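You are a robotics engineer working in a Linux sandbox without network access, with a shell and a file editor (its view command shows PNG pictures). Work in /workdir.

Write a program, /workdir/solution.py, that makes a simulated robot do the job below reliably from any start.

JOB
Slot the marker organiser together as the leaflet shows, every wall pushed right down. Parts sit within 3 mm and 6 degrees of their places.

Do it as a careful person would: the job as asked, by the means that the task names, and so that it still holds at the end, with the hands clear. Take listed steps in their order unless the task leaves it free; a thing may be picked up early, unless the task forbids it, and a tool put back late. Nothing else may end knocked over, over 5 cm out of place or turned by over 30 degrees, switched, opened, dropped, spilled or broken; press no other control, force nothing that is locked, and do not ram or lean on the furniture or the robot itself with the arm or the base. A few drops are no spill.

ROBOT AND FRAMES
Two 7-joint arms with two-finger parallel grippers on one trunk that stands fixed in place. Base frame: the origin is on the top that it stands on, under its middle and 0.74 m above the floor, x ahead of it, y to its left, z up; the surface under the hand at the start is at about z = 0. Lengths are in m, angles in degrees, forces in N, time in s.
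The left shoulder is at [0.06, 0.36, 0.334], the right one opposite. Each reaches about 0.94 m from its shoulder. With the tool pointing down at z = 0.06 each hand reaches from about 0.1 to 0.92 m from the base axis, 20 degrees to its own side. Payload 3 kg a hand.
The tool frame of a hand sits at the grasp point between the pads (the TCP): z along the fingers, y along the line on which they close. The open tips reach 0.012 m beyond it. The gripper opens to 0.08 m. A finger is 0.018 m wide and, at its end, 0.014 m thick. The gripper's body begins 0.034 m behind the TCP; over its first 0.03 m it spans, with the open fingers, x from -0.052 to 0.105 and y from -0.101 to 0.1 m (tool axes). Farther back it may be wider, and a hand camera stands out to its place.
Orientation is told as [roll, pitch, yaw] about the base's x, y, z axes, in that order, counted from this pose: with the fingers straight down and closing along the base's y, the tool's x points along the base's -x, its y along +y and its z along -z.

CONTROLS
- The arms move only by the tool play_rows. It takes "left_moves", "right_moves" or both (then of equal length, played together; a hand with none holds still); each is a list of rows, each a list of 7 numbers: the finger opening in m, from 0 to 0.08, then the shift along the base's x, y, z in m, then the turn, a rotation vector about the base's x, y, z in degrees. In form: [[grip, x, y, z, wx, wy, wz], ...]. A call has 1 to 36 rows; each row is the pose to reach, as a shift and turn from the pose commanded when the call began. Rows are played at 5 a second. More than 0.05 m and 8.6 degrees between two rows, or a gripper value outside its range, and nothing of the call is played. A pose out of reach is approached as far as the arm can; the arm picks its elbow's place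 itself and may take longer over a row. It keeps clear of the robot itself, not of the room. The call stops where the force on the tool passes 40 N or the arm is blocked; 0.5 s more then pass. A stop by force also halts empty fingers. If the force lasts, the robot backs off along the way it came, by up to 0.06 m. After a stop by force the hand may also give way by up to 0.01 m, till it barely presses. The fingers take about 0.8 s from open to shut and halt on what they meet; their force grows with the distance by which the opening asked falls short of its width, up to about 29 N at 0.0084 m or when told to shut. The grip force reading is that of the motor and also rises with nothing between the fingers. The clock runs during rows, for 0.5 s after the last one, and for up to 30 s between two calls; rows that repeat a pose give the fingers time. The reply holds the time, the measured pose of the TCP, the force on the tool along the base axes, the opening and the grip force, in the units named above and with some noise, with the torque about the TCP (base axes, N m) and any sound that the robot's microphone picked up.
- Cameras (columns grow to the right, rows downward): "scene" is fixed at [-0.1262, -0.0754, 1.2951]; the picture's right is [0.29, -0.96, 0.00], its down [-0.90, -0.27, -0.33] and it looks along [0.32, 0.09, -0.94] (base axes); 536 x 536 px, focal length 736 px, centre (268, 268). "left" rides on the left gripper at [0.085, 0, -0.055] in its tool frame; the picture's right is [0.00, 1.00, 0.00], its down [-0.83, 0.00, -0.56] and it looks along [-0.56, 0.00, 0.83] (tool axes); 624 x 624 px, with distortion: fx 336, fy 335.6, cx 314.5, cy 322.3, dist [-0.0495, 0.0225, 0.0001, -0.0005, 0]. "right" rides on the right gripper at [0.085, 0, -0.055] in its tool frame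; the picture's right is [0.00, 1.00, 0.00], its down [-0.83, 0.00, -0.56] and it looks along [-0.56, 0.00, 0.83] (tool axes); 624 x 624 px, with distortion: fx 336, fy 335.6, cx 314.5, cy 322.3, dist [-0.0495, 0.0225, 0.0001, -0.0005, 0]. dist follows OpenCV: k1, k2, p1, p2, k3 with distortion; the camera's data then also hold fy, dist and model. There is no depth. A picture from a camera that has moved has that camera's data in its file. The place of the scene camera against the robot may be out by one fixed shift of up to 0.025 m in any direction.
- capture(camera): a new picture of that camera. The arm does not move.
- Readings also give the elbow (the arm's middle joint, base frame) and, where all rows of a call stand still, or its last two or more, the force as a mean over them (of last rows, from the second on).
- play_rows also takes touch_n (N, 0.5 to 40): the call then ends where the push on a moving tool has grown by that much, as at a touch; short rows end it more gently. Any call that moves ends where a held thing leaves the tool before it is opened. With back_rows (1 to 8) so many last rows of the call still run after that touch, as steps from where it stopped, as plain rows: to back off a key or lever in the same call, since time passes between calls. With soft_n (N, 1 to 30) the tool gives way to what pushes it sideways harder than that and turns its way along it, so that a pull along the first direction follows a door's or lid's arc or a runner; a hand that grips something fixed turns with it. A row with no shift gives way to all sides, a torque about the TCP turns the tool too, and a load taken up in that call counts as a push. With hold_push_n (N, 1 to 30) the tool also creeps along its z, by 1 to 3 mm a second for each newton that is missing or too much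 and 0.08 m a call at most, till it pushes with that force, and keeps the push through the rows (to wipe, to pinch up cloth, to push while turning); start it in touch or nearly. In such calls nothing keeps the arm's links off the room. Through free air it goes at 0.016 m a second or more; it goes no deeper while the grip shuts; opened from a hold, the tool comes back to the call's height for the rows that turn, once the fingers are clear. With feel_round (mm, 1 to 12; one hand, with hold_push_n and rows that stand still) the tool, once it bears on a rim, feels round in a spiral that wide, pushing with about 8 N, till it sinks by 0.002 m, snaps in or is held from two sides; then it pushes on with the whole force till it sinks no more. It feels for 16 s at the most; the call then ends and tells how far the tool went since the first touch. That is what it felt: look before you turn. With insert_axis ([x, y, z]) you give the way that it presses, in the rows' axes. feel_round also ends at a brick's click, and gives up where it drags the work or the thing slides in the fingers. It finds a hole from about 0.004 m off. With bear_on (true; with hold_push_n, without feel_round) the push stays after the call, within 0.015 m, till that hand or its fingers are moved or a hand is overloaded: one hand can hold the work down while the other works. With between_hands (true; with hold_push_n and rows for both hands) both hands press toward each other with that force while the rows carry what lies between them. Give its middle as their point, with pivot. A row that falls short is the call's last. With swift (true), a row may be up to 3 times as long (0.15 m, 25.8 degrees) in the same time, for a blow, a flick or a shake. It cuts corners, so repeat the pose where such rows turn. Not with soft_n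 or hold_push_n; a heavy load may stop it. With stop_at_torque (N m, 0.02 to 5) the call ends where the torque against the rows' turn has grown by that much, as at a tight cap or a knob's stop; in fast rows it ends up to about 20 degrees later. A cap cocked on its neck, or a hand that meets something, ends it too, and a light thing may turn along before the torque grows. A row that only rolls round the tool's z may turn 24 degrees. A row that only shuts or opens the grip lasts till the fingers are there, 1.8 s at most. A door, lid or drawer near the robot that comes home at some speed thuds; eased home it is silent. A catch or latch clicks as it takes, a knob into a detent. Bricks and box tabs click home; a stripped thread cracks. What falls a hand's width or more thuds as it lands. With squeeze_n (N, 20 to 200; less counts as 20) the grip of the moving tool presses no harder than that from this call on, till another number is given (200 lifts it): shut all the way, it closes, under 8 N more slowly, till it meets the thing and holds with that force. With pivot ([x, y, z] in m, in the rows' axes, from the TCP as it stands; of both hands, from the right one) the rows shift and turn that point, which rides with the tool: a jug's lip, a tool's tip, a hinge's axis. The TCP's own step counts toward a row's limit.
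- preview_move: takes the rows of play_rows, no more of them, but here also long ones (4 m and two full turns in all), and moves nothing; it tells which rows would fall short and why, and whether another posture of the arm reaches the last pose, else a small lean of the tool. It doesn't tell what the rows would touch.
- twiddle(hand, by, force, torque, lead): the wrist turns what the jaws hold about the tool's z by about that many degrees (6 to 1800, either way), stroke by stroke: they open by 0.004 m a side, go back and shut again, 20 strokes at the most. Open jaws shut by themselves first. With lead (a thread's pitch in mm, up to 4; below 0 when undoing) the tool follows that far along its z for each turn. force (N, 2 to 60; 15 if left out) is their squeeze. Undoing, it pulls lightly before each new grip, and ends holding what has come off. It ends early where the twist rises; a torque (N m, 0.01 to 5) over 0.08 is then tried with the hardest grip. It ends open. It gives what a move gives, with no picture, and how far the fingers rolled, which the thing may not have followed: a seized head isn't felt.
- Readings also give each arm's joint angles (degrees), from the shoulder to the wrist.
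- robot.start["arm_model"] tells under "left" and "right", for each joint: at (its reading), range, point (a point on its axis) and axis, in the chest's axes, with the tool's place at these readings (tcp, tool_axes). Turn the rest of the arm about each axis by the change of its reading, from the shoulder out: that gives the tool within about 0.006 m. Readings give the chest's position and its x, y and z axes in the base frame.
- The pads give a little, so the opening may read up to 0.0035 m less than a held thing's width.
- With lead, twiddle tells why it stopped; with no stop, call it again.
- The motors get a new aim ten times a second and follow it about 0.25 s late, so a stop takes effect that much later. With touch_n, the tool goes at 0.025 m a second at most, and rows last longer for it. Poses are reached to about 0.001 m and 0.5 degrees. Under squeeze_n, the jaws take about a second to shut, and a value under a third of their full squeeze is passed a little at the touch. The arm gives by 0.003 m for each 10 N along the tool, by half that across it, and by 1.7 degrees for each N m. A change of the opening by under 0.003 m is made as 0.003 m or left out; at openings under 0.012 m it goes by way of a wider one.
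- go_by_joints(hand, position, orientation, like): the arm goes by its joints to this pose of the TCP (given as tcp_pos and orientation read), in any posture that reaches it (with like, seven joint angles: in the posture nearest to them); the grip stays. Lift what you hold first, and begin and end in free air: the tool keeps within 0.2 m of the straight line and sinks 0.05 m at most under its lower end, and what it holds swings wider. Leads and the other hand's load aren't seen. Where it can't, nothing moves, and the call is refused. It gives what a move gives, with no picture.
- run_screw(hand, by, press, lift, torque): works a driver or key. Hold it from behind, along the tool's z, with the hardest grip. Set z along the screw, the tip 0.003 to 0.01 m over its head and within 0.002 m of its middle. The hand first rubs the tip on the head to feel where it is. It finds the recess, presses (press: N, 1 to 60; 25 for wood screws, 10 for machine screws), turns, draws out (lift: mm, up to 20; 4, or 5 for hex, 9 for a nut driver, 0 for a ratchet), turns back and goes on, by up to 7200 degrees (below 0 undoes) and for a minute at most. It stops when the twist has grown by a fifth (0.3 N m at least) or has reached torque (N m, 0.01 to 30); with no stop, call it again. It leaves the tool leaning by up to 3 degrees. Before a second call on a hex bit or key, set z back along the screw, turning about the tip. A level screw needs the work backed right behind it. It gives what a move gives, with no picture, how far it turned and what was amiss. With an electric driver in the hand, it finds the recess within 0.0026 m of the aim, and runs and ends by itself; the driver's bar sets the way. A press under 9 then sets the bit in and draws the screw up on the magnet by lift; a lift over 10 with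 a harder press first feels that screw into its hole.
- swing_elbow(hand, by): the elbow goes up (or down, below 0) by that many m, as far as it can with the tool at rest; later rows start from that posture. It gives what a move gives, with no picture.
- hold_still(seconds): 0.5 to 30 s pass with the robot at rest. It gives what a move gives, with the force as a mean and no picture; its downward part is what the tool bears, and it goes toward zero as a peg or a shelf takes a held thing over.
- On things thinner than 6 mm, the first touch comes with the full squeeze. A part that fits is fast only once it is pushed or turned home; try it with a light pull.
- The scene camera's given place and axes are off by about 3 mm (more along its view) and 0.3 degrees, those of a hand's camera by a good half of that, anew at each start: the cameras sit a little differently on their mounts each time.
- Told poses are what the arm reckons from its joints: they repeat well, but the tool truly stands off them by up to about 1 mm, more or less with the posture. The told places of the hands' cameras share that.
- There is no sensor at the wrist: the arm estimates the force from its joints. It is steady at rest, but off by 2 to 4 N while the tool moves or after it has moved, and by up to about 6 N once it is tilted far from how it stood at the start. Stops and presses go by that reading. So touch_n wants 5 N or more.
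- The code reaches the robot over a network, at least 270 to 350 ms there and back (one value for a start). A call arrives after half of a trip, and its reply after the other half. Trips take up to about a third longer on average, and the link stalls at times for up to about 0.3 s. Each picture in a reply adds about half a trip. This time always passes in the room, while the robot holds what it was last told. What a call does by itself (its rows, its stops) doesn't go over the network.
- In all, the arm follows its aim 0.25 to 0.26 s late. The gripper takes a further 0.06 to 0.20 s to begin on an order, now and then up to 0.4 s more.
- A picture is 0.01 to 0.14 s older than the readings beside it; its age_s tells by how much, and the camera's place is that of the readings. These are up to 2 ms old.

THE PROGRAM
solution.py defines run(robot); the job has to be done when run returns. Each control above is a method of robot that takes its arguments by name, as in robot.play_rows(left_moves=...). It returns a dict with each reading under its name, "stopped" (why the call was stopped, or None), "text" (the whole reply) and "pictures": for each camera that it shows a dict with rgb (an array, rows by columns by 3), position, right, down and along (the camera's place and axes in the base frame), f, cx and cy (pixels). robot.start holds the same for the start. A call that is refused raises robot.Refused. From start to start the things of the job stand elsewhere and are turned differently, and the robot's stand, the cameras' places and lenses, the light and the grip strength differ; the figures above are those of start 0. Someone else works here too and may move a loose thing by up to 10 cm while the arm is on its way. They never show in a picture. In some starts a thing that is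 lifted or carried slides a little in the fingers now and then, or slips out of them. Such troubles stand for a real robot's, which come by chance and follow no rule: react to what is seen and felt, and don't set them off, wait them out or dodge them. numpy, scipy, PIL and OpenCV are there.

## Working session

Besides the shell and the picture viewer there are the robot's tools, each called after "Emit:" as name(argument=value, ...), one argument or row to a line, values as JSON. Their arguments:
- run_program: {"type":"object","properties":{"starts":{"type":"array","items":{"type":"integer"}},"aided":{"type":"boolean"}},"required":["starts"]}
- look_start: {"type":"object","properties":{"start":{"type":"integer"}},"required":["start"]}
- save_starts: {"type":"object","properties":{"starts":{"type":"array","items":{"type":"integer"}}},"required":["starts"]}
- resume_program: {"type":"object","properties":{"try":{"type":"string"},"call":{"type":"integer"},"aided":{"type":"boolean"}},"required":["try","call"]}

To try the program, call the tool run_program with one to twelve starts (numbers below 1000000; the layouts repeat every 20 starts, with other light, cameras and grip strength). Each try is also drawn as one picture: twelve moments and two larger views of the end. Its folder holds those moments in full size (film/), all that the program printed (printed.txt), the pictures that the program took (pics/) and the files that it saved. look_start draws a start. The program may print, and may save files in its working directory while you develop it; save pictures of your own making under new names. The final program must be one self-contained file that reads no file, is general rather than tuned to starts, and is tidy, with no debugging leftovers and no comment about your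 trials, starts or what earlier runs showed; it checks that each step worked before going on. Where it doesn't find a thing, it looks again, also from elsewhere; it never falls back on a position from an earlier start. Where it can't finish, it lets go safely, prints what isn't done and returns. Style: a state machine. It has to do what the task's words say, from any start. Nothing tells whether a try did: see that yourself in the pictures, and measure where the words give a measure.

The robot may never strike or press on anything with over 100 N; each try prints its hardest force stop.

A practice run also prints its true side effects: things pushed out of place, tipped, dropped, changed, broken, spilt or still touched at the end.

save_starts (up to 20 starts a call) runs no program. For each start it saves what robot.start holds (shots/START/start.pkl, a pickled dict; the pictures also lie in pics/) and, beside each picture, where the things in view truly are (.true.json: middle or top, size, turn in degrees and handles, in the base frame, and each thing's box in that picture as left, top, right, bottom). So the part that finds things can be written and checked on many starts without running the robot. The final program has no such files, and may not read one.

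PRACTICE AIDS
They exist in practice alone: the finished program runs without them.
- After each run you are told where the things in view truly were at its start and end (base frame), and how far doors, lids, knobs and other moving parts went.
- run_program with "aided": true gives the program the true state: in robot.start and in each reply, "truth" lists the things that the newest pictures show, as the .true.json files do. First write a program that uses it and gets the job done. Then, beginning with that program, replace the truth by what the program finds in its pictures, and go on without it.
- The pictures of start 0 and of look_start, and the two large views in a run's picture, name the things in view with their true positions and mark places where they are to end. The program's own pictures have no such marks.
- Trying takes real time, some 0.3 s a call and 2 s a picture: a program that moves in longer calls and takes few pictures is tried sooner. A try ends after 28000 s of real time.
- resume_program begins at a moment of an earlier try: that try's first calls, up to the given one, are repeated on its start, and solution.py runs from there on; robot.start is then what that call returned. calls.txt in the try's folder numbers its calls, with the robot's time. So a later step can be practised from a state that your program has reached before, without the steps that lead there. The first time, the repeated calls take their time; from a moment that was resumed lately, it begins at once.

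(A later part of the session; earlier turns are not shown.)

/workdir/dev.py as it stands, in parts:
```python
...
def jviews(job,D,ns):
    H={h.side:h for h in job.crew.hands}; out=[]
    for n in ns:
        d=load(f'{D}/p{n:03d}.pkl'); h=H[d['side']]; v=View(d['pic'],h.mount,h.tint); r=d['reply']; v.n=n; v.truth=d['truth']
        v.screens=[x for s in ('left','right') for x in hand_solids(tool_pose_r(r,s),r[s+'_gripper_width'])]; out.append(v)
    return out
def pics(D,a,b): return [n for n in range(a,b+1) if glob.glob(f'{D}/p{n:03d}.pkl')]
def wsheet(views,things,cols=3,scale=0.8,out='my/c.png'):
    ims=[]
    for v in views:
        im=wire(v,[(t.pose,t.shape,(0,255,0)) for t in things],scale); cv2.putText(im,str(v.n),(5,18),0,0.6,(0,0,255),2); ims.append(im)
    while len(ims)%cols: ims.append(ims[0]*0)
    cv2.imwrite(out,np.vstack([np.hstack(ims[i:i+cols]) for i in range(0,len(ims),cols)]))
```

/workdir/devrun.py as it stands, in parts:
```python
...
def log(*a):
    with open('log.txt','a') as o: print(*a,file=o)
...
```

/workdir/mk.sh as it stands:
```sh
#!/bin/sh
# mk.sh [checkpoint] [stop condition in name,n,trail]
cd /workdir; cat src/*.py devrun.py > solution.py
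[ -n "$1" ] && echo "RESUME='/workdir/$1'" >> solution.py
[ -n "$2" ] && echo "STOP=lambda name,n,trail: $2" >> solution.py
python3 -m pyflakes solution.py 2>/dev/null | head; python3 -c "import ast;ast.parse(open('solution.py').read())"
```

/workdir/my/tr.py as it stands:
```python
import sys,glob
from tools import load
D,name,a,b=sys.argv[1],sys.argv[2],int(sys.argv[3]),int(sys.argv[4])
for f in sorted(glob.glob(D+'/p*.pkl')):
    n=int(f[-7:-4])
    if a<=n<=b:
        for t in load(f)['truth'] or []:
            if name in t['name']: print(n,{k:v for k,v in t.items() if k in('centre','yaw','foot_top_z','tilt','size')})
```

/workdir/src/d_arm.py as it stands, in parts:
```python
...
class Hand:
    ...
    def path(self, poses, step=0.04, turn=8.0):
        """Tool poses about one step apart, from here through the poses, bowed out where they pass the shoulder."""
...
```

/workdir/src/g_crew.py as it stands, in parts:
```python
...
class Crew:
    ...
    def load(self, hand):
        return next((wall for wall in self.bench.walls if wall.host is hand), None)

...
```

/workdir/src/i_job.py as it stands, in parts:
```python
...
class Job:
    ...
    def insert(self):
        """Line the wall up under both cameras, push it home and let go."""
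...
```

```bash
cd /workdir; D=$(ls -d runs/* | tail -1); echo $D; grep -v -e preview -e ' cap ' $D/log.txt | sed 's/\[[-0-9, ]*\]  *$//' | cut -c1-230 | head -70
```

```text
runs/034_start43
== choose 349
350 r 8 t=601.3 [0.4029, -0.2354, 0.3802] [-0.1, -0.4, 50.0] F [-0.1, 0.5, -1.4] M [-0.15, 0.06, 0.03] w 0.0139 
351 r 8 t=603.8 [0.4497, -0.4207, 0.5805] [-0.3, 0.0, 100.0] F [1.4, -0.5, -0.9] M [-0.05, 0.2, -0.02] w 0.0139 
352 r swing_elbow t=605.5 [0.4498, -0.4204, 0.5803] [-0.3, 0.0, 99.9] F [0.3, -0.4, 0.9] M [0.04, -0.04, -0.12] w 0.0139 
353 l 10 t=608.4 [0.3943, 0.2073, 0.2882] [-56.2, 35.9, 21.9] F [2.4, 0.9, -2.1] M [-0.21, -0.18, -0.01] w 0.08 
354 l swing_elbow t=609.6 [0.3942, 0.2069, 0.2881] [-56.3, 36.1, 22.0] F [2.6, 0.8, -2.2] M [-0.21, -0.17, -0.04] w 0.08 
355 l 9 t=612.3 [0.4132, 0.2807, 0.3893] [-41.1, -5.2, -5.9] F [0.9, 0.1, -2.5] M [-0.17, -0.2, 0.09] w 0.08 
356 l swing_elbow t=613.6 [0.4133, 0.2805, 0.389] [-41.2, -5.1, -5.7] F [1.7, 1.0, -3.0] M [-0.09, -0.08, -0.14] w 0.08 
357 l 9 t=616.3 [0.4328, 0.3546, 0.4899] [-11.0, -16.3, -55.0] F [0.5, 1.3, -0.5] M [-0.17, -0.08, 0.08] w 0.08 
358 l swing_elbow t=617.4 [0.4326, 0.3546, 0.4902] [-11.1, -16.3, -54.8] F [0.5, 1.2, -0.5] M [-0.17, -0.08, 0.08] w 0.08 
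359 l 9 t=620.2 [0.4502, 0.4202, 0.5803] [-0.1, 0.0, -100.2] F [-2.4, 1.4, 0.4] M [-0.13, -0.44, -0.09] w 0.08 
360 l swing_elbow t=621.4 [0.4502, 0.4201, 0.5802] [-0.1, 0.0, -100.1] F [-2.2, 1.4, 0.2] M [-0.15, -0.4, -0.08] w 0.08 
   cpu 0.1
== press 361
362 l 9 t=624.6 [0.38, 0.1858, 0.3742] [9.6, 1.1, -94.5] F [-1.3, 1.4, 0.4] M [0.0, -0.15, -0.01] w 0.07 
363 l 9 t=627.3 [0.3115, -0.0496, 0.1678] [18.9, 0.0, -89.8] F [-1.5, 0.4, -0.8] M [-0.04, -0.04, 0.01] w 0.07 
365 r 7 t=630.6 [0.3933, -0.3094, 0.3938] [0.0, -21.9, 99.9] F [1.1, 0.7, 0.6] M [-0.11, 0.01, 0.16] w 0.0798 
366 r 6 t=632.6 [0.3451, -0.218, 0.2381] [0.3, -40.2, 100.1] F [0.8, 2.3, 0.2] M [-0.1, 0.01, 0.02] w 0.0798 
   measure [315.5,-49.8,9.1,0.0,-0.0,0.2] b[0.1,-0.1,-0.3,-3.3,0.0,0.0] r[0.0,0.0,-0.1,-2.5,-0.0,-0.0] o[-0.0,-0.0,-0.2,-2.6,-0.0,0.0] y[0.0,0.0,-0.1,-2.4,0.0,-0.0] c[-0.1,-0.2,12.4,0.2,2.3,0.0] sup 0.68
369 l 3 t=638.0 [0.3114, -0.0498, 0.1219] [19.0, 0.0, -89.8] F [0.0, 1.3, 1.1] M [-0.07, -0.04, -0.09] w 0.07 
370 l 10 t=640.9 [0.3112, -0.0499, 0.1174] [18.9, 0.0, -89.8] F [-0.4, 0.5, 1.1] M [0.02, 0.04, 0.07] w 0.07 
371 l 10 t=643.7 [0.3106, -0.0505, 0.1137] [18.5, -0.1, -89.8] F [-2.2, -0.1, 4.0] M [-0.11, 0.24, 0.1] w 0.0701 
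372 l 10 t=646.6 [0.3107, -0.0503, 0.1131] [19.1, -0.1, -89.8] F [-4.6, 1.3, 13.6] M [0.06, -0.24, 0.09] w 0.07 
373 l 10 t=649.5 [0.3107, -0.0504, 0.1111] [19.2, -0.1, -89.9] F [-7.7, 2.8, 15.4] M [0.0, -0.26, 0.07] w 0.07 
374 l 10 t=652.3 [0.311, -0.0505, 0.1086] [19.3, 0.2, -89.8] F [-6.4, 3.1, 14.5] M [-0.04, -0.48, -0.09] w 0.0701 
375 l 10 t=655.2 [0.3123, -0.0502, 0.1029] [19.0, 0.0, -89.8] F [-1.9, 2.8, 8.4] M [-0.23, -0.49, 0.12] w 0.0701 
376 l 10 t=658.1 [0.3117, -0.0507, 0.1023] [19.3, -0.1, -89.7] F [-2.8, 3.1, 18.9] M [-0.17, -0.53, -0.04] w 0.0703 
377 l 10 t=661.0 [0.3117, -0.0507, 0.1023] [19.3, -0.1, -89.7] F [-3.4, 4.8, 24.6] M [-0.15, -0.49, -0.03] w 0.0704 
378 l 1 t=662.0 [0.3117, -0.0502, 0.1026] [19.0, 0.0, -89.9] F [-2.6, 1.3, 7.6] M [-0.18, -0.39, -0.17] w 0.0701 
379 l 2 t=663.3 [0.3117, -0.0483, 0.1497] [18.1, 0.1, -89.8] F [-1.1, 0.9, -1.7] M [-0.1, -0.31, -0.1] w 0.07 
   measure [316.0,-49.7,9.1,0.0,0.0,0.1] b[0.0,-0.1,-0.2,-1.9,-0.1,0.0] r[0.0,0.0,-0.1,-0.9,-0.1,-0.0] o[-0.0,-0.0,-0.2,-1.0,-0.0,0.0] y[0.0,-0.0,-0.1,-1.0,0.0,-0.0] c[0.0,-0.1,-1.0,0.3,-0.2,-0.0] sup 0.67
   cpu 3.0
== choose 381
382 l 9 t=668.5 [0.3809, 0.1857, 0.3752] [9.1, 0.7, -95.1] F [-1.2, 1.0, -1.2] M [-0.18, -0.15, -0.18] w 0.07 
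383 l 9 t=671.1 [0.4497, 0.4198, 0.5803] [0.0, 0.1, -100.2] F [1.4, 1.2, -0.4] M [-0.2, -0.06, 0.02] w 0.07 
384 l swing_elbow t=672.3 [0.4496, 0.4196, 0.5802] [0.1, 0.2, -100.2] F [1.3, 0.9, -0.6] M [-0.17, -0.06, 0.02] w 0.07 
385 r 7 t=674.5 [0.4021, -0.3279, 0.4251] [-0.1, -18.4, 99.7] F [0.4, 1.7, -0.3] M [-0.2, 0.02, -0.04] w 0.0798 
386 r 6 t=676.6 [0.4504, -0.42, 0.5802] [-0.3, -0.3, 99.7] F [-0.6, -0.3, 0.2] M [0.04, -0.1, 0.06] w 0.0798 
   cpu 0.7
```

```bash
cd /workdir; ./mk.sh "" "trail.count('[')>=4"
```

```text
(no output)
```

Emit:
run_program(
  starts=[25,40],
  aided=true,
)

```text
start 25: the program ran to its end; ended at 1118 s after 543 calls; force stops 0; side effects: none; picture: runs/035_start25/film.png
truly, at the start (base frame, m): yellow long wall middle [0.361, 0.372, 0.034], turned -90.0 degrees; orange long wall middle [0.237, 0.372, 0.041], turned -90.0 degrees; red long wall middle [0.423, 0.372, 0.048], turned -90.0 degrees; blue long wall middle [0.299, 0.372, 0.055], turned -90.0 degrees; sloping cross wall middle [0.315, 0.012, 0.052], turned 0.0 degrees; sloping cross wall middle [0.315, -0.028, 0.052], turned -180.0 degrees; sloping cross wall middle [0.315, -0.068, 0.052], turned 0.0 degrees; sloping cross wall middle [0.315, -0.108, 0.052], turned 0.0 degrees; sloping cross wall middle [0.315, -0.148, 0.052], turned -180.0 degrees; organiser leaflet middle [0.634, 0.135, 0.133], turned -93.0 degrees; organiser work board middle [0.355, 0.15, 0.012], turned -90.0 degrees; grooved organiser base middle [0.315, 0.15, 0.019], turned -90.0 degrees
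truly, at the end (base frame, m): yellow long wall middle [0.256, 0.151, 0.046], turned -90.0 degrees; orange long wall middle [0.295, 0.151, 0.053], turned -90.0 degrees; red long wall middle [0.335, 0.15, 0.06], turned -90.0 degrees; blue long wall middle [0.374, 0.15, 0.066], turned -90.0 degrees; sloping cross wall middle [0.315, 0.013, 0.052], turned 0.0 degrees; sloping cross wall middle [0.315, -0.027, 0.052], turned 180.0 degrees; sloping cross wall middle [0.316, 0.15, 0.074], turned 0.0 degrees; sloping cross wall middle [0.316, 0.187, 0.072], turned 0.0 degrees; sloping cross wall middle [0.315, -0.147, 0.052], turned 180.0 degrees; grooved organiser base middle [0.316, 0.15, 0.019], turned -90.0 degrees; organiser work board middle [0.355, 0.151, 0.012], turned -90.0 degrees; organiser leaflet middle [0.634, 0.135, 0.133], turned -93.0 degrees
 Rb Lr press-Rr press-Rr [170 press: the right hand fell short] recover look_again Lo hand_over Ly hand_over press-Ry Rc [391 insert: the right hand fell short] recover look_again press-Rc Rc [460 bring: stopped in row 8 (right hand): the held thing left the tool; the comma] recover look_again Rc [543 insert: the right hand fell short]

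start 40: the program ran to its end; ended at 997 s after 487 calls; force stops 0; side effects: none; picture: runs/035_start40/film.png
truly, at the start (base frame, m): yellow long wall middle [0.311, 0.272, 0.034], turned -90.0 degrees; orange long wall middle [0.187, 0.272, 0.041], turned -90.0 degrees; red long wall middle [0.373, 0.272, 0.048], turned -90.0 degrees; blue long wall middle [0.249, 0.272, 0.055], turned -90.0 degrees; sloping cross wall middle [0.265, -0.088, 0.052], turned 0.0 degrees; sloping cross wall middle [0.265, -0.128, 0.052], turned -180.0 degrees; sloping cross wall middle [0.265, -0.168, 0.052], turned 0.0 degrees; sloping cross wall middle [0.265, -0.208, 0.052], turned 0.0 degrees; sloping cross wall middle [0.265, -0.248, 0.052], turned -180.0 degrees; organiser leaflet middle [0.587, 0.035, 0.133], turned -90.0 degrees; organiser work board middle [0.305, 0.05, 0.012], turned -90.0 degrees; grooved organiser base middle [0.265, 0.05, 0.019], turned -90.0 degrees
truly, at the end (base frame, m): yellow long wall middle [0.205, 0.045, 0.046], turned -90.0 degrees; orange long wall middle [0.245, 0.045, 0.052], turned -90.0 degrees; red long wall middle [0.285, 0.045, 0.059], turned -90.0 degrees; blue long wall middle [0.324, 0.045, 0.067], turned -90.0 degrees; sloping cross wall middle [0.265, 0.045, 0.072], turned 0.0 degrees; sloping cross wall middle [0.266, -0.133, 0.052], turned 180.0 degrees; sloping cross wall middle [0.266, -0.173, 0.052], turned 0.0 degrees; sloping cross wall middle [0.266, -0.213, 0.052], turned 0.0 degrees; sloping cross wall middle [0.265, -0.253, 0.052], turned -180.0 degrees; grooved organiser base middle [0.266, 0.045, 0.019], turned -90.0 degrees; organiser work board middle [0.305, 0.045, 0.012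], turned -90.0 degrees; organiser leaflet middle [0.587, 0.035, 0.133], turned -90.0 degrees
 Rb Rr Ro Ry Rc [276 insert: the right hand fell short] recover look_again press-Rc press-Rc press-Rc press-Rc [417 choose: there is no way to take the cross wall] recover look_again Rc [452 pick: the cross wall is not where it was] recover look_again Rc [487 bring: stopped in row 4 (right hand): the held thing left the tool; the comma]
```

```bash
cd /workdir; for D in $(ls -d runs/* | tail -2); do echo $D $(stat -c %y $D/ck_000_survey.ck | cut -c12-19) $(stat -c %y $D/log.txt | cut -c12-19); done
```

```text
runs/035_start25 09:03:05 09:32:25
runs/035_start40 09:03:04 09:26:36
```

```bash
cd /workdir; cat > my/lg.sh <<'E'
#!/bin/sh
# lg.sh RUN from to : compact log
awk -v a=$2 -v b=$3 '{ if ($1 ~ /^[0-9]+$/) n=$1; if (n>=a && n<=b) print }' /workdir/runs/$1/log.txt | grep -v -e ' preview' -e ' cap ' -e cpu | sed -e 's/ M \[[^]]*\]//' -e 's/\[[-0-9, ]*\]  *$//' -e 's/, /,/g' -e 's/-0\.0\([],]\)/0\1/g' -e 's/\([[,]\)0\.0\([],]\)/\10\2/g' -e 's/ t=[0-9.]*//' | cut -c1-${4:-260}
E
chmod +x my/lg.sh; my/lg.sh 035_start25 112 171; echo; my/lg.sh 035_start25 380 392; echo;  my/lg.sh 035_start25 535 543
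```

```text
113 r 9 [0.4201,-0.1848,0.3869] [2.0,-15.7,107.7] F [0.3,-0.8,1.1] w 0.0798 
114 r 8 [0.3958,0.0196,0.2182] [0,-29.9,115.2] F [2.2,-1.0,1.2] w 0.0798 
   measure [315.1,150.7,9.1,0,0,0.1] b[0.3,0,0.1,0,0.0,-0.1] sup 0.67 held [0.7,-0.1,33.4,0.2,-0.3,0.2] 0.73
117 l 2 [0.3344,0.1504,0.1046] [0.3,-0.3,-89.7] F [0.5,0.8,1.2] w 0.004 
   measure [315.0,150.7,9.1,0,0,0] b[0.3,0,0.1,0,0,-0.1] sup 0.69 held [0.7,0.3,14.1,-0.3,-0.2,0.2] 0.7
120 l 1 [0.3353,0.1502,0.1011] [0.1,-0.8,-90.2] F [2.6,1.1,1.3] w 0.004 
121 l 10 [0.3359,0.1495,0.0969] [-0.4,-0.8,-90.2] F [-1.5,1.0,2.4] w 0.004 
122 l 10 [0.3352,0.1509,0.0953] [0.2,-0.5,-89.9] F [1.3,5.8,10.8] w 0.004 
123 l 10 [0.3357,0.1507,0.0933] [0,-0.5,-89.9] F [-2.6,8.9,16.2] w 0.004 
124 l 10 [0.3352,0.1504,0.0931] [0.2,-0.4,-89.9] F [1.3,10.9,17.7] w 0.004 
125 l 1 [0.335,0.1506,0.0931] [0.1,-0.4,-89.8] F [2.1,4.3,1.8] w 0.004 
   measure [315.2,150.1,9.1,0,0,0] b[0.3,0,0.1,0,0.1,0] sup 0.68 held [-0.9,0.1,3.4,0,2.3,0.2] 0.62
128 l 1 [0.3347,0.149,0.0929] [0.2,-0.4,-89.9] F [1.9,1.5,0.8] w 0.014 
129 l 2 [0.3338,0.1496,0.1634] [0.2,-0.4,-89.9] F [1.4,2.2,-1.6] w 0.014 
   measure [315.0,149.3,9.1,0,0,-0.1] b[0.2,0,0,0,0.2,0] r[-0.3,0,3.6,-0.1,2.0,0.1] sup 0.7
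== choose 131
132 l 8 [0.397,0.2955,0.388] [0,-0.1,-95.4] F [-0.6,0.3,-0.1] w 0.014 
133 l 7 [0.4505,0.4205,0.5796] [-0.4,-0.1,-100.1] F [-0.5,1.4,1.2] w 0.014 
134 r 9 [0.4244,-0.2149,0.4111] [1.9,-14.3,107.0] F [1.6,-0.6,0.1] w 0.0798 
135 r 8 [0.4506,-0.4202,0.5795] [0,-0.2,100.1] F [1.1,1.0,-0.1] w 0.0798 
== press 136
137 r 10 [0.3917,-0.1345,0.3735] [-0.1,0,140.2] F [1.3,-0.5,0.5] w 0.0798 
138 r 10 [0.3342,0.1502,0.1674] [-0.1,0,179.9] F [0.5,-0.6,-0.3] w 0.0798 
140 l 11 [0.4098,0.3096,0.2411] [0.1,-29.9,-114.7] F [0,2.2,0.9] w 0.08 
   measure [314.8,147.2,9.0,0,0,0] b[0.3,-0.1,0.2,0.2,0.3,-0.1] r[-0.3,0,3.6,0.2,2.0,0.1] sup 0.72
143 r 3 [0.3343,0.1478,0.1193] [-0.1,0,179.9] F [1.2,-0.6,-0.1] w 0.0798 
144 r 10 [0.3352,0.1467,0.1153] [0.1,0,179.8] F [1.7,-1.0,2.4] w 0.0798 
145 r 10 [0.3347,0.1468,0.1121] [0.6,0.2,-179.8] F [1.0,-0.7,6.1] w 0.08 
146 r 10 [0.3353,0.1476,0.1097] [0.1,-0.1,179.7] F [0.1,-1.5,9.9] w 0.0798 
147 r 10 [0.3354,0.1482,0.1097] [0.1,0.2,-179.8] F [0.2,-1.2,17.9] w 0.08 
148 r 10 [0.3354,0.1482,0.1097] [0.1,0.2,-179.8] F [-0.1,-3.4,22.6] w 0.08 
149 r 1 [0.334,0.148,0.1096] [0.1,0.1,-179.8] F [1.0,1.1,7.7] w 0.0795 
150 r 2 [0.3342,0.1461,0.1566] [-0.4,0,-179.8] F [1.0,-0.1,-0.4] w 0.0798 
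   measure [314.7,147.0,8.9,0,0.0,0] b[0.4,-0.1,0.4,0.1,0.4,-0.1] r[-0.5,0.1,1.8,0.2,1.5,0.1] sup 0.7
== choose 152
153 r 10 [0.3914,-0.1365,0.368] [-0.1,-0.3,140.1] F [1.2,0.7,-1.0] w 0.0798 
154 r 10 [0.4504,-0.4196,0.5795] [0.1,0,99.7] F [0.9,-1.0,0.6] w 0.0798 
155 l 11 [0.45,0.4203,0.58] [-0.1,-0.1,-100.4] F [2.8,1.5,-0.1] w 0.08 
== press 156
157 r 10 [0.3921,-0.1364,0.3715] [0.1,0.1,139.7] F [1.1,0.3,1.0] w 0.0798 
158 r 10 [0.334,0.1466,0.1638] [0.2,-0.2,179.8] F [1.2,-0.3,-0.5] w 0.0798 
160 l 11 [0.4092,0.3074,0.2405] [-0.3,-29.6,-114.6] F [0.1,0.6,1.0] w 0.08 
   measure [314.8,147.1,8.8,0,0,0] b[0.3,-0.1,0.4,0.2,0.3,-0.1] r[-0.2,0,0.9,0.2,1.0,0.1] sup 0.72
163 r 3 [0.3346,0.1473,0.1151] [-0.2,-0.1,-179.9] F [0.8,-0.6,1.3] w 0.0798 
164 r 10 [0.3353,0.147,0.1105] [-0.2,-0.1,-179.9] F [0.9,-0.3,0.7] w 0.0798 
165 r 10 [0.335,0.1479,0.1095] [0.1,0.5,-179.9] F [0.5,-2.2,7.0] w 0.0798 
166 r 10 [0.3358,0.1479,0.1096] [0.1,0.1,-180.0] F [-0.3,-3.5,16.1] w 0.0798 
167 r 10 [0.3357,0.1482,0.1096] [0.1,0.1,179.7] F [0.9,-4.2,21.9] w 0.08 
168 r 10 [0.3358,0.1482,0.1096] [0.1,-0.1,179.7] F [-0.4,-6.0,26.2] w 0.08 
169 r 1 [0.3348,0.1482,0.1097] [0.1,-0.2,179.7] F [1.7,0.8,9.2] w 0.08 
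170 r 2 [0.3334,0.1461,0.1544] [-0.1,-0.4,179.7] F [-0.1,0.1,-1.4] w 0.0798 
!! the right hand fell short
== recover 170
== look_again 170
171 l 11 [0.4503,0.4199,0.5802] [0.2,0,-99.9] F [0.4,1.5,0.9] w 0.08 

380 l 6 [0.3758,0.3325,0.137] [0.9,84.9,90.8] F [0.6,0,0.7] w 0.03 
381 l 2 [0.3754,0.3322,0.1868] [0.8,84.8,90.7] F [-0.1,1.5,0.8] w 0.0798 
382 r 10 [0.3536,0.1501,0.1] [-0.1,0.2,-0.1] F [0.8,-0.4,6.7] w 0.004 
383 r 10 [0.3535,0.1503,0.0995] [-0.1,0.1,-0.1] F [-3.1,-3.8,16.0] w 0.004 
384 r 10 [0.354,0.1507,0.0977] [-0.1,-0.1,-0.1] F [-2.4,-3.7,16.4] w 0.004 
385 r 10 [0.3538,0.1503,0.0972] [0,-0.2,0] F [-1.6,-1.4,16.8] w 0.004 
386 r 10 [0.3537,0.1504,0.0965] [0.2,0.4,-0.2] F [-3.4,-2.6,19.4] w 0.004 
387 r 1 [0.3538,0.1501,0.0964] [0.1,0.6,-0.3] F [-0.4,1.3,8.1] w 0.004 
   measure [315.2,150.3,9.4,0,0,-0.2] b[0,0.0,0,-3.0,0.1,0] r[0.1,0,0.2,-2.7,0,0.1] o[0.1,0,0.3,-2.7,0,-0.1] y[0,0.1,0.2,-2.4,0,0.0] sup 0.71 held [-1.2,0.1,1.7,0.1,0.3,-0.1] 0.76
390 r 1 [0.354,0.1496,0.0962] [0.1,0.6,-0.3] F [0.7,-0.5,-0.5] w 0.014 
391 r 2 [0.3547,0.1472,0.1617] [0.1,0.6,-0.3] F [1.3,0.7,-0.7] w 0.014 
!! the right hand fell short
== recover 391
== look_again 391
392 l 10 [0.3951,0.3555,0.2882] [-55.9,36.0,21.2] F [2.5,-0.4,-0.1] w 0.0798 

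535 r 10 [0.3568,0.1863,0.1012] [-0.1,0.3,-0.1] F [1.2,-1.2,9.1] w 0.004 
536 r 10 [0.357,0.1865,0.099] [0,0.3,-0.1] F [-1.7,-3.9,15.5] w 0.004 
537 r 10 [0.3571,0.1867,0.0983] [0,0.5,0] F [-1.7,-5.1,18.6] w 0.004 
538 r 10 [0.3572,0.1868,0.0982] [0.1,0.5,0] F [0.8,-3.5,20.4] w 0.004 
539 r 1 [0.3572,0.1866,0.0982] [0,0.5,-0.1] F [3.1,0.5,9.7] w 0.004 
   measure [315.9,150.4,9.3,0,0,-0.2] b[0.1,0,0,-2.2,0.1,0] r[0.1,0,0.1,-1.9,0,0.1] o[0.1,0,0.2,-2.0,0.1,0] y[0,0.1,-0.3,-2.0,0,0.0] c[0,0,0.1,0.1,-0.1,0] sup 0.69 held [0.2,0.2,-1.6,0,0.1,0.1] 0.62
542 r 1 [0.3572,0.1861,0.0978] [0.2,0.3,-0.1] F [0.8,-0.2,0.1] w 0.014 
543 r 2 [0.3564,0.1846,0.1627] [-0.2,0.4,-0.1] F [1.8,-0.4,-2.0] w 0.014 
!! the right hand fell short
```

```bash
cd /workdir; my/lg.sh 035_start25 340 379 | grep -v -e ' l ' ; echo; my/lg.sh 035_start40 230 305 | grep -v swing;  my/lg.sh 035_start40 306 490 | grep -e measure -e '==' -e '!!'
```

```text
340 r 2 [0.3543,-0.0677,0.0741] [0.2,0.1,0] F [0.4,-0.7,-0.5] w 0.0138 
341 r 1 [0.3542,-0.0678,0.0741] [0.2,0.1,0] F [0.3,-0.9,0] w 0.004 
== bring 341
342 r 9 [0.3546,-0.0082,0.1964] [0.2,0.1,0] F [-0.1,-0.5,-1.9] w 0.004 
343 r 9 [0.3563,0.1488,0.2021] [0.2,0.1,0] F [1.8,-0.4,-1.0] w 0.004 
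344 r swing_elbow [0.357,0.1492,0.2025] [0.2,0.3,0] F [1.4,-0.3,-0.7] w 0.004 
   measure [315.1,149.7,9.2,0,0,-0.3] b[0,0,0,0.1,0,0] r[0,0,0.2,-0.2,0.1,0] o[0,0.0,0.2,0.5,0,-0.1] y[0,0,0.1,-0.1,0,0.0] sup 0.73
== insert 345
   measure [314.9,149.7,9.3,0,0,-0.3] b[0.1,-0.1,-0.3,0.1,0.1,-0.1] r[0.1,0,-0.1,-0.1,0.1,0.1] o[0.1,0,0,0.4,0,0] y[0.1,0,-0.1,0,0,0.0] sup 0.66 held [2.3,-0.3,107.8,0.2,0.1,0.2] 0.63
351 r 2 [0.3541,0.1495,0.1835] [0.2,0.2,0] F [1.0,-0.5,-0.6] w 0.004 
   measure [315.0,150.0,9.1,0,0,-0.3] b[0.1,-0.1,-0.2,0.1,0.1,-0.1] r[0.1,0,0,-0.2,0.1,0.1] o[0.1,0,0.1,0.4,0,-0.1] y[0.1,0,0,0,0,0.1] sup 0.66 held [-0.3,-0.3,89.0,0.2,0.1,0.2] 0.61
354 r 1 [0.3545,0.1494,0.1801] [-0.3,0.4,-0.5] F [0.9,-0.6,0.7] w 0.004 
355 r 2 [0.3549,0.1503,0.1756] [-0.4,-0.1,-0.5] F [0.7,-0.6,0.2] w 0.004 
356 r 2 [0.3542,0.1502,0.1721] [0.1,0.1,0] F [1.1,-1.5,4.9] w 0.004 
357 r 2 [0.3549,0.1498,0.17] [0.3,-0.1,0] F [1.3,-0.8,7.5] w 0.004 
358 r 2 [0.354,0.1504,0.1669] [-0.2,-0.3,0] F [1.5,-1.8,7.7] w 0.004 
359 r 2 [0.3538,0.1504,0.1642] [0.1,-0.2,-0.5] F [1.3,-1.6,8.2] w 0.004 
360 r 2 [0.3546,0.1505,0.161] [-0.2,0,-0.4] F [0.7,-1.2,8.3] w 0.004 
361 r 1 [0.3544,0.15,0.161] [0,0.3,0] F [1.0,-0.9,5.2] w 0.004 
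365 r 2 [0.3545,0.1497,0.1578] [0.2,0.3,-0.3] F [0.2,0.3,6.4] w 0.004 
366 r 2 [0.3545,0.1495,0.1538] [-0.1,0.3,-0.3] F [0,0.8,7.8] w 0.004 
367 r 2 [0.3547,0.15,0.1494] [-0.1,0.3,-0.3] F [0.5,0.3,8.5] w 0.004 
368 r 2 [0.3533,0.1501,0.1431] [-0.2,0.5,-0.3] F [-1.0,-0.1,5.4] w 0.004 
369 r 2 [0.3537,0.1503,0.1397] [-0.2,0.1,0.2] F [-0.2,-1.1,6.8] w 0.004 
370 r 2 [0.355,0.1496,0.1357] [0,0.2,-0.3] F [1.2,0.2,7.6] w 0.004 
371 r 2 [0.3552,0.15,0.1313] [0,0.2,-0.3] F [1.4,-0.4,7.4] w 0.004 
372 r 2 [0.3547,0.15,0.127] [0,0.0,-0.3] F [2.5,-0.4,6.6] w 0.004 
373 r 2 [0.3548,0.1498,0.1225] [0,0.2,-0.3] F [1.6,0.3,7.1] w 0.004 
374 r 2 [0.3548,0.1502,0.1179] [0.1,0.5,0] F [1.5,-0.5,7.3] w 0.004 
375 r 2 [0.3539,0.1497,0.1152] [0.1,0.1,-0.1] F [1.5,0.5,7.5] w 0.004 
376 r 10 [0.3557,0.1502,0.1127] [0.1,-0.3,-0.1] F [2.9,-1.6,9.7] w 0.004 
377 r 10 [0.354,0.1498,0.1064] [0,-0.1,-0.1] F [3.3,1.6,6.2] w 0.004 
378 r 10 [0.3538,0.1499,0.1043] [-0.1,0,-0.2] F [3.2,-1.1,6.8] w 0.004 

231 l 7 [0.3814,0.3062,0.3933] [-1.7,-21.7,-105.0] F [-0.5,1.0,1.6] w 0.08 
233 l 6 [0.3233,0.2127,0.2384] [0,-39.6,-109.8] F [-2.3,1.8,3.9] w 0.08 
   measure [264.1,50.3,9.3,0,0,-0.1] b[0.1,0,-0.4,0.1,0.1,0.1] r[0.1,0,-0.3,0.1,0.1,0] o[0,0.1,0.3,0.1,-0.1,0] y[0.2,0,-0.1,0.3,0.1,0] sup 0.68 held [0.1,0.4,107.5,0,-0.1,-0.3] 0.69
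236 r 2 [0.3042,0.0508,0.1903] [0,0.1,0.1] F [-2.5,-1.6,1.9] w 0.004 
   measure [264.4,50.5,9.2,0,0,-0.1] b[0.1,0,-0.4,0.1,0.1,0] r[0.1,0,-0.3,0.2,0.1,0] o[0,0,0.4,0.1,-0.1,0] y[0.2,0,0,0.3,0.1,0] sup 0.67 held [0.1,0.3,88.6,0,-0.1,0.2] 0.64
239 r 1 [0.3039,0.0493,0.1871] [0,0.1,0.2] F [-2.9,-1.6,2.2] w 0.004 
240 r 2 [0.3047,0.0504,0.1831] [-0.3,0.4,-0.4] F [-2.6,-1.0,3.4] w 0.004 
241 r 2 [0.3047,0.0503,0.1798] [-0.1,0.1,-0.1] F [-2.9,-1.7,5.8] w 0.004 
242 r 2 [0.3046,0.0508,0.1762] [0.1,0,-0.1] F [-3.2,-2.8,8.0] w 0.004 
243 r 2 [0.304,0.0506,0.1738] [0.2,-0.1,-0.1] F [-3.5,-1.8,10.5] w 0.004 
244 r 2 [0.3044,0.0512,0.1707] [-0.2,0.2,-0.1] F [-3.9,-2.6,9.1] w 0.004 
245 r 2 [0.3041,0.0511,0.1682] [-0.1,0.1,-0.1] F [-3.6,-1.5,10.8] w 0.004 
246 r 1 [0.3039,0.0499,0.1684] [0,0.4,0] F [-3.4,0.4,4.7] w 0.004 
247 l 35 [0.325,0.2327,0.1363] [-3.5,84.8,86.7] F [-2.7,-2.2,2.5] w 0.0302 
248 l 6 [0.3242,0.1331,0.0985] [1.5,85.0,91.2] F [-1.0,1.1,4.0] w 0.0302 
249 l 1 [0.3242,0.1332,0.0986] [1.3,85.0,91.0] F [-1.0,1.2,3.9] w 0.0085 
250 r 2 [0.304,0.0503,0.1654] [0.3,0.1,-0.2] F [-3.3,-1.9,9.2] w 0.004 
251 r 2 [0.3049,0.0508,0.1613] [0.1,0.5,-0.2] F [-4.0,-1.7,12.1] w 0.004 
252 r 2 [0.3045,0.0502,0.1584] [0.3,0.4,-0.2] F [-2.5,-1.3,12.3] w 0.004 
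253 r 2 [0.3044,0.0507,0.1552] [-0.3,0.3,0.2] F [-3.4,-1.0,12.3] w 0.004 
254 r 2 [0.3033,0.0504,0.1506] [-0.2,0.4,0.2] F [-3.7,0.3,9.5] w 0.004 
255 r 2 [0.3042,0.0506,0.1468] [-0.1,0.5,-0.3] F [-2.8,-1.3,9.2] w 0.004 
256 r 2 [0.3048,0.0502,0.1432] [0.3,0.2,-0.3] F [-2.8,-0.5,11.0] w 0.004 
257 r 2 [0.3049,0.0501,0.1393] [0.1,-0.1,0.1] F [-2.2,-0.7,9.7] w 0.004 
258 r 2 [0.3052,0.0508,0.1358] [-0.2,0,0.0] F [-2.1,-1.4,11.4] w 0.004 
259 r 2 [0.3038,0.0508,0.1318] [-0.1,0.4,0] F [-1.5,-0.2,12.1] w 0.004 
260 r 2 [0.3046,0.0505,0.1286] [0,0.5,0] F [-2.5,0.7,11.4] w 0.004 
261 r 2 [0.3043,0.0503,0.1249] [0.1,0.2,-0.2] F [-1.7,-0.8,9.2] w 0.004 
262 r 2 [0.3041,0.0503,0.1219] [0.1,0.2,-0.1] F [-0.8,-1.8,9.1] w 0.004 
263 r 10 [0.3042,0.0505,0.1216] [0.2,0,-0.1] F [-4.3,-2.9,20.7] w 0.004 
264 r 10 [0.3045,0.0506,0.1215] [0.1,0,-0.1] F [-2.9,-2.9,22.4] w 0.004 
265 r 10 [0.3051,0.051,0.1212] [0.1,-0.1,-0.1] F [-4.4,-4.1,27.9] w 0.004 
266 r 1 [0.305,0.0505,0.1213] [0,-0.1,-0.1] F [0.1,-1.2,11.8] w 0.004 
267 l 1 [0.3242,0.133,0.0985] [1.2,85.0,90.9] F [-0.3,0,3.3] w 0.0305 
268 l 6 [0.3247,0.2341,0.137] [1.7,84.9,91.4] F [-0.4,-1.2,1.9] w 0.0305 
269 l 2 [0.3249,0.2325,0.1871] [-1.3,85.3,89.0] F [-3.3,-0.6,3.2] w 0.0799 
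270 r 10 [0.3046,0.0509,0.121] [0,0.0,-0.1] F [-3.3,-3.2,24.1] w 0.004 
271 r 10 [0.3046,0.0508,0.1208] [0.2,-0.1,-0.1] F [-2.5,-2.4,27.6] w 0.004 
272 r 1 [0.3044,0.0504,0.1211] [0.2,-0.1,-0.1] F [-0.4,0.3,16.9] w 0.004 
   measure [265.6,50.5,8.6,0,0,-0.2] b[0,0,-0.3,-1.9,0,0] r[0.1,0,0.1,-0.3,0.1,0] o[0.1,0,0.7,-0.2,-0.2,0.1] y[0.1,0.1,0.2,-0.9,0,0] sup 0.71 held [-1.5,0.3,20.9,0.2,-0.2,0] 0.54
275 r 1 [0.3041,0.0501,0.121] [0.2,0,-0.2] F [-2.5,-0.8,1.4] w 0.014 
276 r 2 [0.3019,0.0495,0.1857] [-0.2,0.6,-0.1] F [-1.2,-1.9,1.7] w 0.014 
!! the right hand fell short
== recover 276
== look_again 276
277 l 10 [0.3571,0.2809,0.2887] [-55.8,35.7,21.9] F [-1.9,0.7,3.3] w 0.0799 
278 l 9 [0.3893,0.329,0.389] [-41.0,-5.3,-5.6] F [-0.6,1.0,0.2] w 0.0799 
279 l 9 [0.4211,0.3773,0.4903] [-11.0,-16.4,-55.1] F [0,0.0,1.6] w 0.0799 
280 l 9 [0.4497,0.4199,0.5799] [0.2,-0.2,-100.1] F [0,1.1,0] w 0.0799 
281 r 9 [0.3759,-0.1856,0.383] [0.2,0.3,49.8] F [-1.6,0.3,0.2] w 0.014 
282 r 9 [0.4494,-0.4205,0.5805] [0.1,-0.1,100.2] F [-4.0,-2.3,1.1] w 0.014 
284 l 7 [0.3849,0.2682,0.4263] [-2.3,-8.1,-114.8] F [-0.2,-1.4,1.2] w 0.0799 
285 l 7 [0.3192,0.1166,0.2742] [-0.2,-17.1,-129.8] F [-0.8,-0.7,0.9] w 0.0799 
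287 l 10 [0.2948,0.0824,0.2729] [-8.6,-3.1,-67.3] F [0.4,-0.7,3.7] w 0.0799 
289 l 10 [0.2692,0.0495,0.2708] [0,3.1,-4.9] F [-0.4,-0.1,2.4] w 0.0799 
292 l 8 [0.2663,0.0263,0.2683] [3.2,6.4,-50.8] F [0.3,0.2,0.2] w 0.0799 
294 l 7 [0.2647,0.0063,0.2661] [0.2,12.8,-90.2] F [1.3,-0.4,0.1] w 0.0799 
296 l 8 [0.3564,0.2139,0.4235] [-0.5,6.4,-95.2] F [-1.3,-0.1,1.2] w 0.0799 
297 l 8 [0.4499,0.42,0.5799] [-0.1,0.1,-99.9] F [-0.3,-0.7,0.1] w 0.0799 
299 r 9 [0.3348,-0.1964,0.4166] [-3.9,-8.3,73.4] F [-1.1,-2.2,2.5] w 0.08 
301 r 8 [0.2087,-0.0157,0.2746] [-0.2,-16.8,50.2] F [-2.5,-3.8,0.1] w 0.08 
304 r 8 [0.2689,-0.0157,0.2739] [0.1,-13.2,93.3] F [-3.0,-0.8,0.8] w 0.08 
305 r 7 [0.319,-0.0157,0.2743] [0.3,-17.2,129.7] F [-3.6,-0.8,2.7] w 0.08 
== choose 315
== press 316
   measure [264.2,50.4,9.1,0,0,-0.2] b[0,-0.1,-0.6,-1.8,0,-0.1] r[0,0.0,-0.3,0,0.0,0] o[0,0.1,0.3,0,-0.1,0] y[0.1,0,0,-0.9,0,0.0] c[-3.3,0,21.9,-0.2,2.3,0] sup 0.66
   measure [264.7,50.5,9.2,0,0.0,-0.2] b[0.1,-0.1,-0.5,-0.3,0,-0.1] r[0,0.0,-0.3,-0.2,0,0.0] o[0,0.1,-0.2,3.8,0,0] y[0,0,-0.1,2.6,0,0.0] c[-0.1,0,18.1,-0.1,-0.2,0] sup 0.66
== choose 336
== press 342
   measure [264.5,50.5,9.0,0,0.0,-0.2] b[0,0,-0.5,-0.3,0,-0.1] r[0.1,0,-0.3,-0.1,0,0.0] o[0,0.1,-0.1,3.9,0,0] y[0,0.0,0,2.9,0,0.0] c[-0.1,0,18.2,0,-0.2,0] sup 0.67
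   measure [264.6,50.6,9.2,0,0,-0.2] b[0,0,-0.5,-2.6,0.1,0] r[0,0.0,-0.2,-1.1,0,0.0] o[0,0.1,0,-1.0,0,0] y[-0.1,0,0,-1.4,0.1,0] c[0,0,18.2,0,-0.2,0] sup 0.62
== choose 361
== press 367
   measure [264.7,50.7,9.1,0,0.0,-0.2] b[0,-0.1,-0.4,-2.6,0.1,0] r[0,0.0,-0.2,-1.1,0,0.0] o[0,0.0,-0.1,-1.1,0,0] y[0,0.0,-0.1,-1.6,0,0.0] c[0,0,18.2,0,-0.1,0] sup 0.61
   measure [265.1,50.8,9.1,0,0.0,-0.1] b[0.1,-0.1,-0.4,-2.6,0.1,0] r[0,0.0,-0.2,-1.2,0,0.0] o[0,0.0,-0.1,-1.2,0,0] y[0,0,-0.1,-1.6,0,0.0] c[0,0,18.2,0,-0.2,0] sup 0.62
== choose 386
== press 391
   measure [264.9,50.6,9.2,0,0.0,-0.2] b[0.1,-0.1,-0.4,-2.6,0.1,0] r[0.1,0,-0.2,-1.1,0,0.0] o[0,0,-0.1,-1.2,0,0] y[0,0,-0.1,-1.6,0,0.0] c[0,0,18.2,0,-0.2,0] sup 0.62
   measure [265.4,50.8,9.2,0,0.0,-0.1] b[0.1,-0.1,-0.4,-2.5,0.1,0] r[0,0.0,-0.2,-1.2,0,0.0] o[0,0.0,-0.1,-1.2,0,0] y[0,0.0,-0.1,-1.6,0,0.0] c[0,0,18.1,0,-0.2,0] sup 0.62
== choose 412
!! there is no way to take the cross wall
== recover 417
== look_again 417
== choose 448
== pick 449 right cross wall [0,0.0,54.7,24.0,0,0.0]
!! the cross wall is not where it was
== recover 452
== look_again 452
== choose 478
== pick 479 right cross wall [0,0.0,54.7,-38.2,18.1,172.3]
== bring 486
487 r 12 [0.2659,0.3242,0.1003] [4.4,6.5,179.5] F [-3.7,-2.0,0.8] w 0.0 [61,48,17,82,-25,56,-91] stopped in row 4 (right hand): the held thing left the tool; the commanded pose is now the measured one 
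!! stopped in row 4 (right hand): the held thing left the tool; the commanded pose is now the measured one
```

```bash
cd /workdir; grep ' cap ' runs/035_start40/log.txt | awk '$1>=270 && $1<=360' | tr '\n' ';'; cat > my/t_a.py <<'E'
import sys; sys.path.insert(0,'/workdir')
from dev import *
D='runs/'+sys.argv[1]
ims=[]
for n in map(int,sys.argv[2:]):
    d=load(f'{D}/p{n:03d}.pkl'); im=np.rot90(d['pic']['rgb'][:,:,::-1],2).copy(); cv2.putText(im,str(n),(5,20),0,0.7,(0,0,255),2); ims.append(im)
while len(ims)%2: ims.append(ims[0]*0)
cv2.imwrite('my/c.png',np.vstack([np.hstack(ims[i:i+2]) for i in range(0,len(ims),2)]))
E
my/lg.sh 035_start40 316 360 | grep ' r '; for n in 273 274 322 323 335 336 360; do python3 my/tr.py runs/035_start40 cross $n $n | grep -v ', -0\.[0-9]*, 0.052'; done
```

```text
273 cap right;274 cap left;286 cap left;291 cap left;295 cap left;303 cap right;306 cap right;309 cap right;312 cap right;324 cap right;325 cap left;335 cap right;336 cap left;348 cap right;349 cap left;360 cap right;317 r 10 [0.3492,-0.1712,0.3674] [-10.3,1.0,94.1] F [-3.6,-3.9,1.4] w 0.07 
318 r 9 [0.2601,0.0514,0.179] [-18.8,0.1,89.6] F [-4.2,-2.8,0.3] w 0.07 
326 r 3 [0.2609,0.0495,0.1308] [-18.9,0,89.6] F [-1.6,-1.0,-0.5] w 0.07 
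327 r 10 [0.2601,0.0513,0.1269] [-18.7,0,89.7] F [-2.7,-0.9,1.0] w 0.07 
328 r 10 [0.2596,0.0513,0.1233] [-18.7,-0.3,89.8] F [-3.9,-1.9,7.0] w 0.0698 
329 r 10 [0.2602,0.051,0.1225] [-19.0,-0.2,89.8] F [-4.4,-0.7,15.4] w 0.0698 
330 r 10 [0.2608,0.0513,0.1217] [-18.9,-0.2,89.9] F [-4.8,-2.5,23.9] w 0.0694 
331 r 10 [0.26,0.0509,0.1213] [-19.0,0,89.8] F [-4.3,-0.8,20.3] w 0.0695 
332 r 10 [0.2595,0.0512,0.1211] [-19.0,0,89.9] F [-3.9,-1.4,23.4] w 0.0695 
333 r 1 [0.2601,0.0493,0.1214] [-19.0,0.2,89.8] F [-4.3,-0.2,3.4] w 0.0701 
334 r 2 [0.2607,0.0491,0.1708] [-19.1,0.2,89.8] F [-2.7,-2.0,0] w 0.07 
337 r 10 [0.36,-0.1988,0.3877] [-8.8,0.5,95.1] F [-1.2,0.6,0.9] w 0.07 
338 r 9 [0.4497,-0.42,0.5808] [-0.1,0,99.9] F [-2.9,-1.4,-0.1] w 0.07 
339 r swing_elbow [0.4496,-0.4197,0.5806] [-0.1,0,99.9] F [-2.9,-1.5,-0.1] w 0.07 
343 r 10 [0.3492,-0.1716,0.364] [-9.8,0.8,94.3] F [-1.9,0.1,1.9] w 0.07 
344 r 9 [0.2612,0.0498,0.1719] [-18.7,0.3,90.0] F [-1.3,-1.7,0.9] w 0.07 
350 r 3 [0.2603,0.051,0.1236] [-18.8,-0.2,89.9] F [-2.0,-1.5,1.0] w 0.07 
351 r 10 [0.2604,0.0511,0.1213] [-19.0,-0.3,89.9] F [-3.4,-1.9,7.5] w 0.0701 
352 r 10 [0.2594,0.0511,0.1176] [-19.0,0,89.5] F [-3.1,-2.4,7.6] w 0.0702 
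353 r 10 [0.2598,0.0508,0.114] [-19.2,0.2,90.0] F [-5.1,-3.8,13.0] w 0.0701 
354 r 10 [0.2603,0.0509,0.1098] [-18.9,-0.1,89.8] F [-4.6,-4.2,11.1] w 0.0701 
355 r 10 [0.2607,0.0514,0.1053] [-19.1,-0.1,89.8] F [-3.6,-3.0,9.6] w 0.0701 
356 r 10 [0.2604,0.0509,0.1025] [-19.2,-0.2,89.8] F [-6.0,-2.0,15.1] w 0.0702 
357 r 10 [0.2605,0.051,0.1023] [-19.3,0,89.8] F [-5.4,-6.8,25.5] w 0.0702 
358 r 1 [0.2607,0.0507,0.1029] [-18.8,0,90.0] F [-4.0,-1.5,6.1] w 0.07 
359 r 2 [0.2609,0.0496,0.1512] [-18.1,0,89.9] F [-2.3,-1.3,-1.3] w 0.07 
273 {'centre': [0.263, 0.051, 0.095], 'size': [0.15, 0.004, 0.087], 'yaw': 0.0, 'tilt': 2, 'foot_top_z': [0.048, 0.142]}
274 {'centre': [0.263, 0.051, 0.095], 'size': [0.15, 0.004, 0.087], 'yaw': 0.0, 'tilt': 2, 'foot_top_z': [0.048, 0.142]}
335 {'centre': [0.265, 0.051, 0.092], 'size': [0.15, 0.004, 0.087], 'yaw': 0.0, 'tilt': 0, 'foot_top_z': [0.048, 0.135]}
336 {'centre': [0.265, 0.051, 0.092], 'size': [0.15, 0.004, 0.087], 'yaw': 0.0, 'tilt': 0, 'foot_top_z': [0.048, 0.135]}
360 {'centre': [0.265, 0.051, 0.073], 'size': [0.15, 0.004, 0.087], 'yaw': 0.0, 'tilt': 0, 'foot_top_z': [0.029, 0.117]}
```

```bash
cd /workdir; cat > my/zoom.py <<'E'
import sys; sys.path.insert(0,'/workdir')
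from dev import *
D='runs/'+sys.argv[1]; ims=[]
for a in sys.argv[2:]:
    n,x,y,w=map(int,a.split(','))
    im=np.rot90(load(f'{D}/p{n:03d}.pkl')['pic']['rgb'][:,:,::-1],2)[y:y+w,x:x+w]
    im=cv2.resize(np.uint8(255*(im/255.)**0.7),(640,640),interpolation=cv2.INTER_CUBIC); cv2.putText(im,str(n),(5,20),0,0.7,(0,0,255),2); ims.append(im)
while len(ims)%2: ims.append(ims[0]*0)
cv2.imwrite('my/c.png',np.vstack([np.hstack(ims[i:i+2]) for i in range(0,len(ims),2)]))
E
python3 my/zoom.py 035_start40 273,0,0,624 274,0,0,624 335,112,150,400 336,150,150,320
```

```text
(no output)
```

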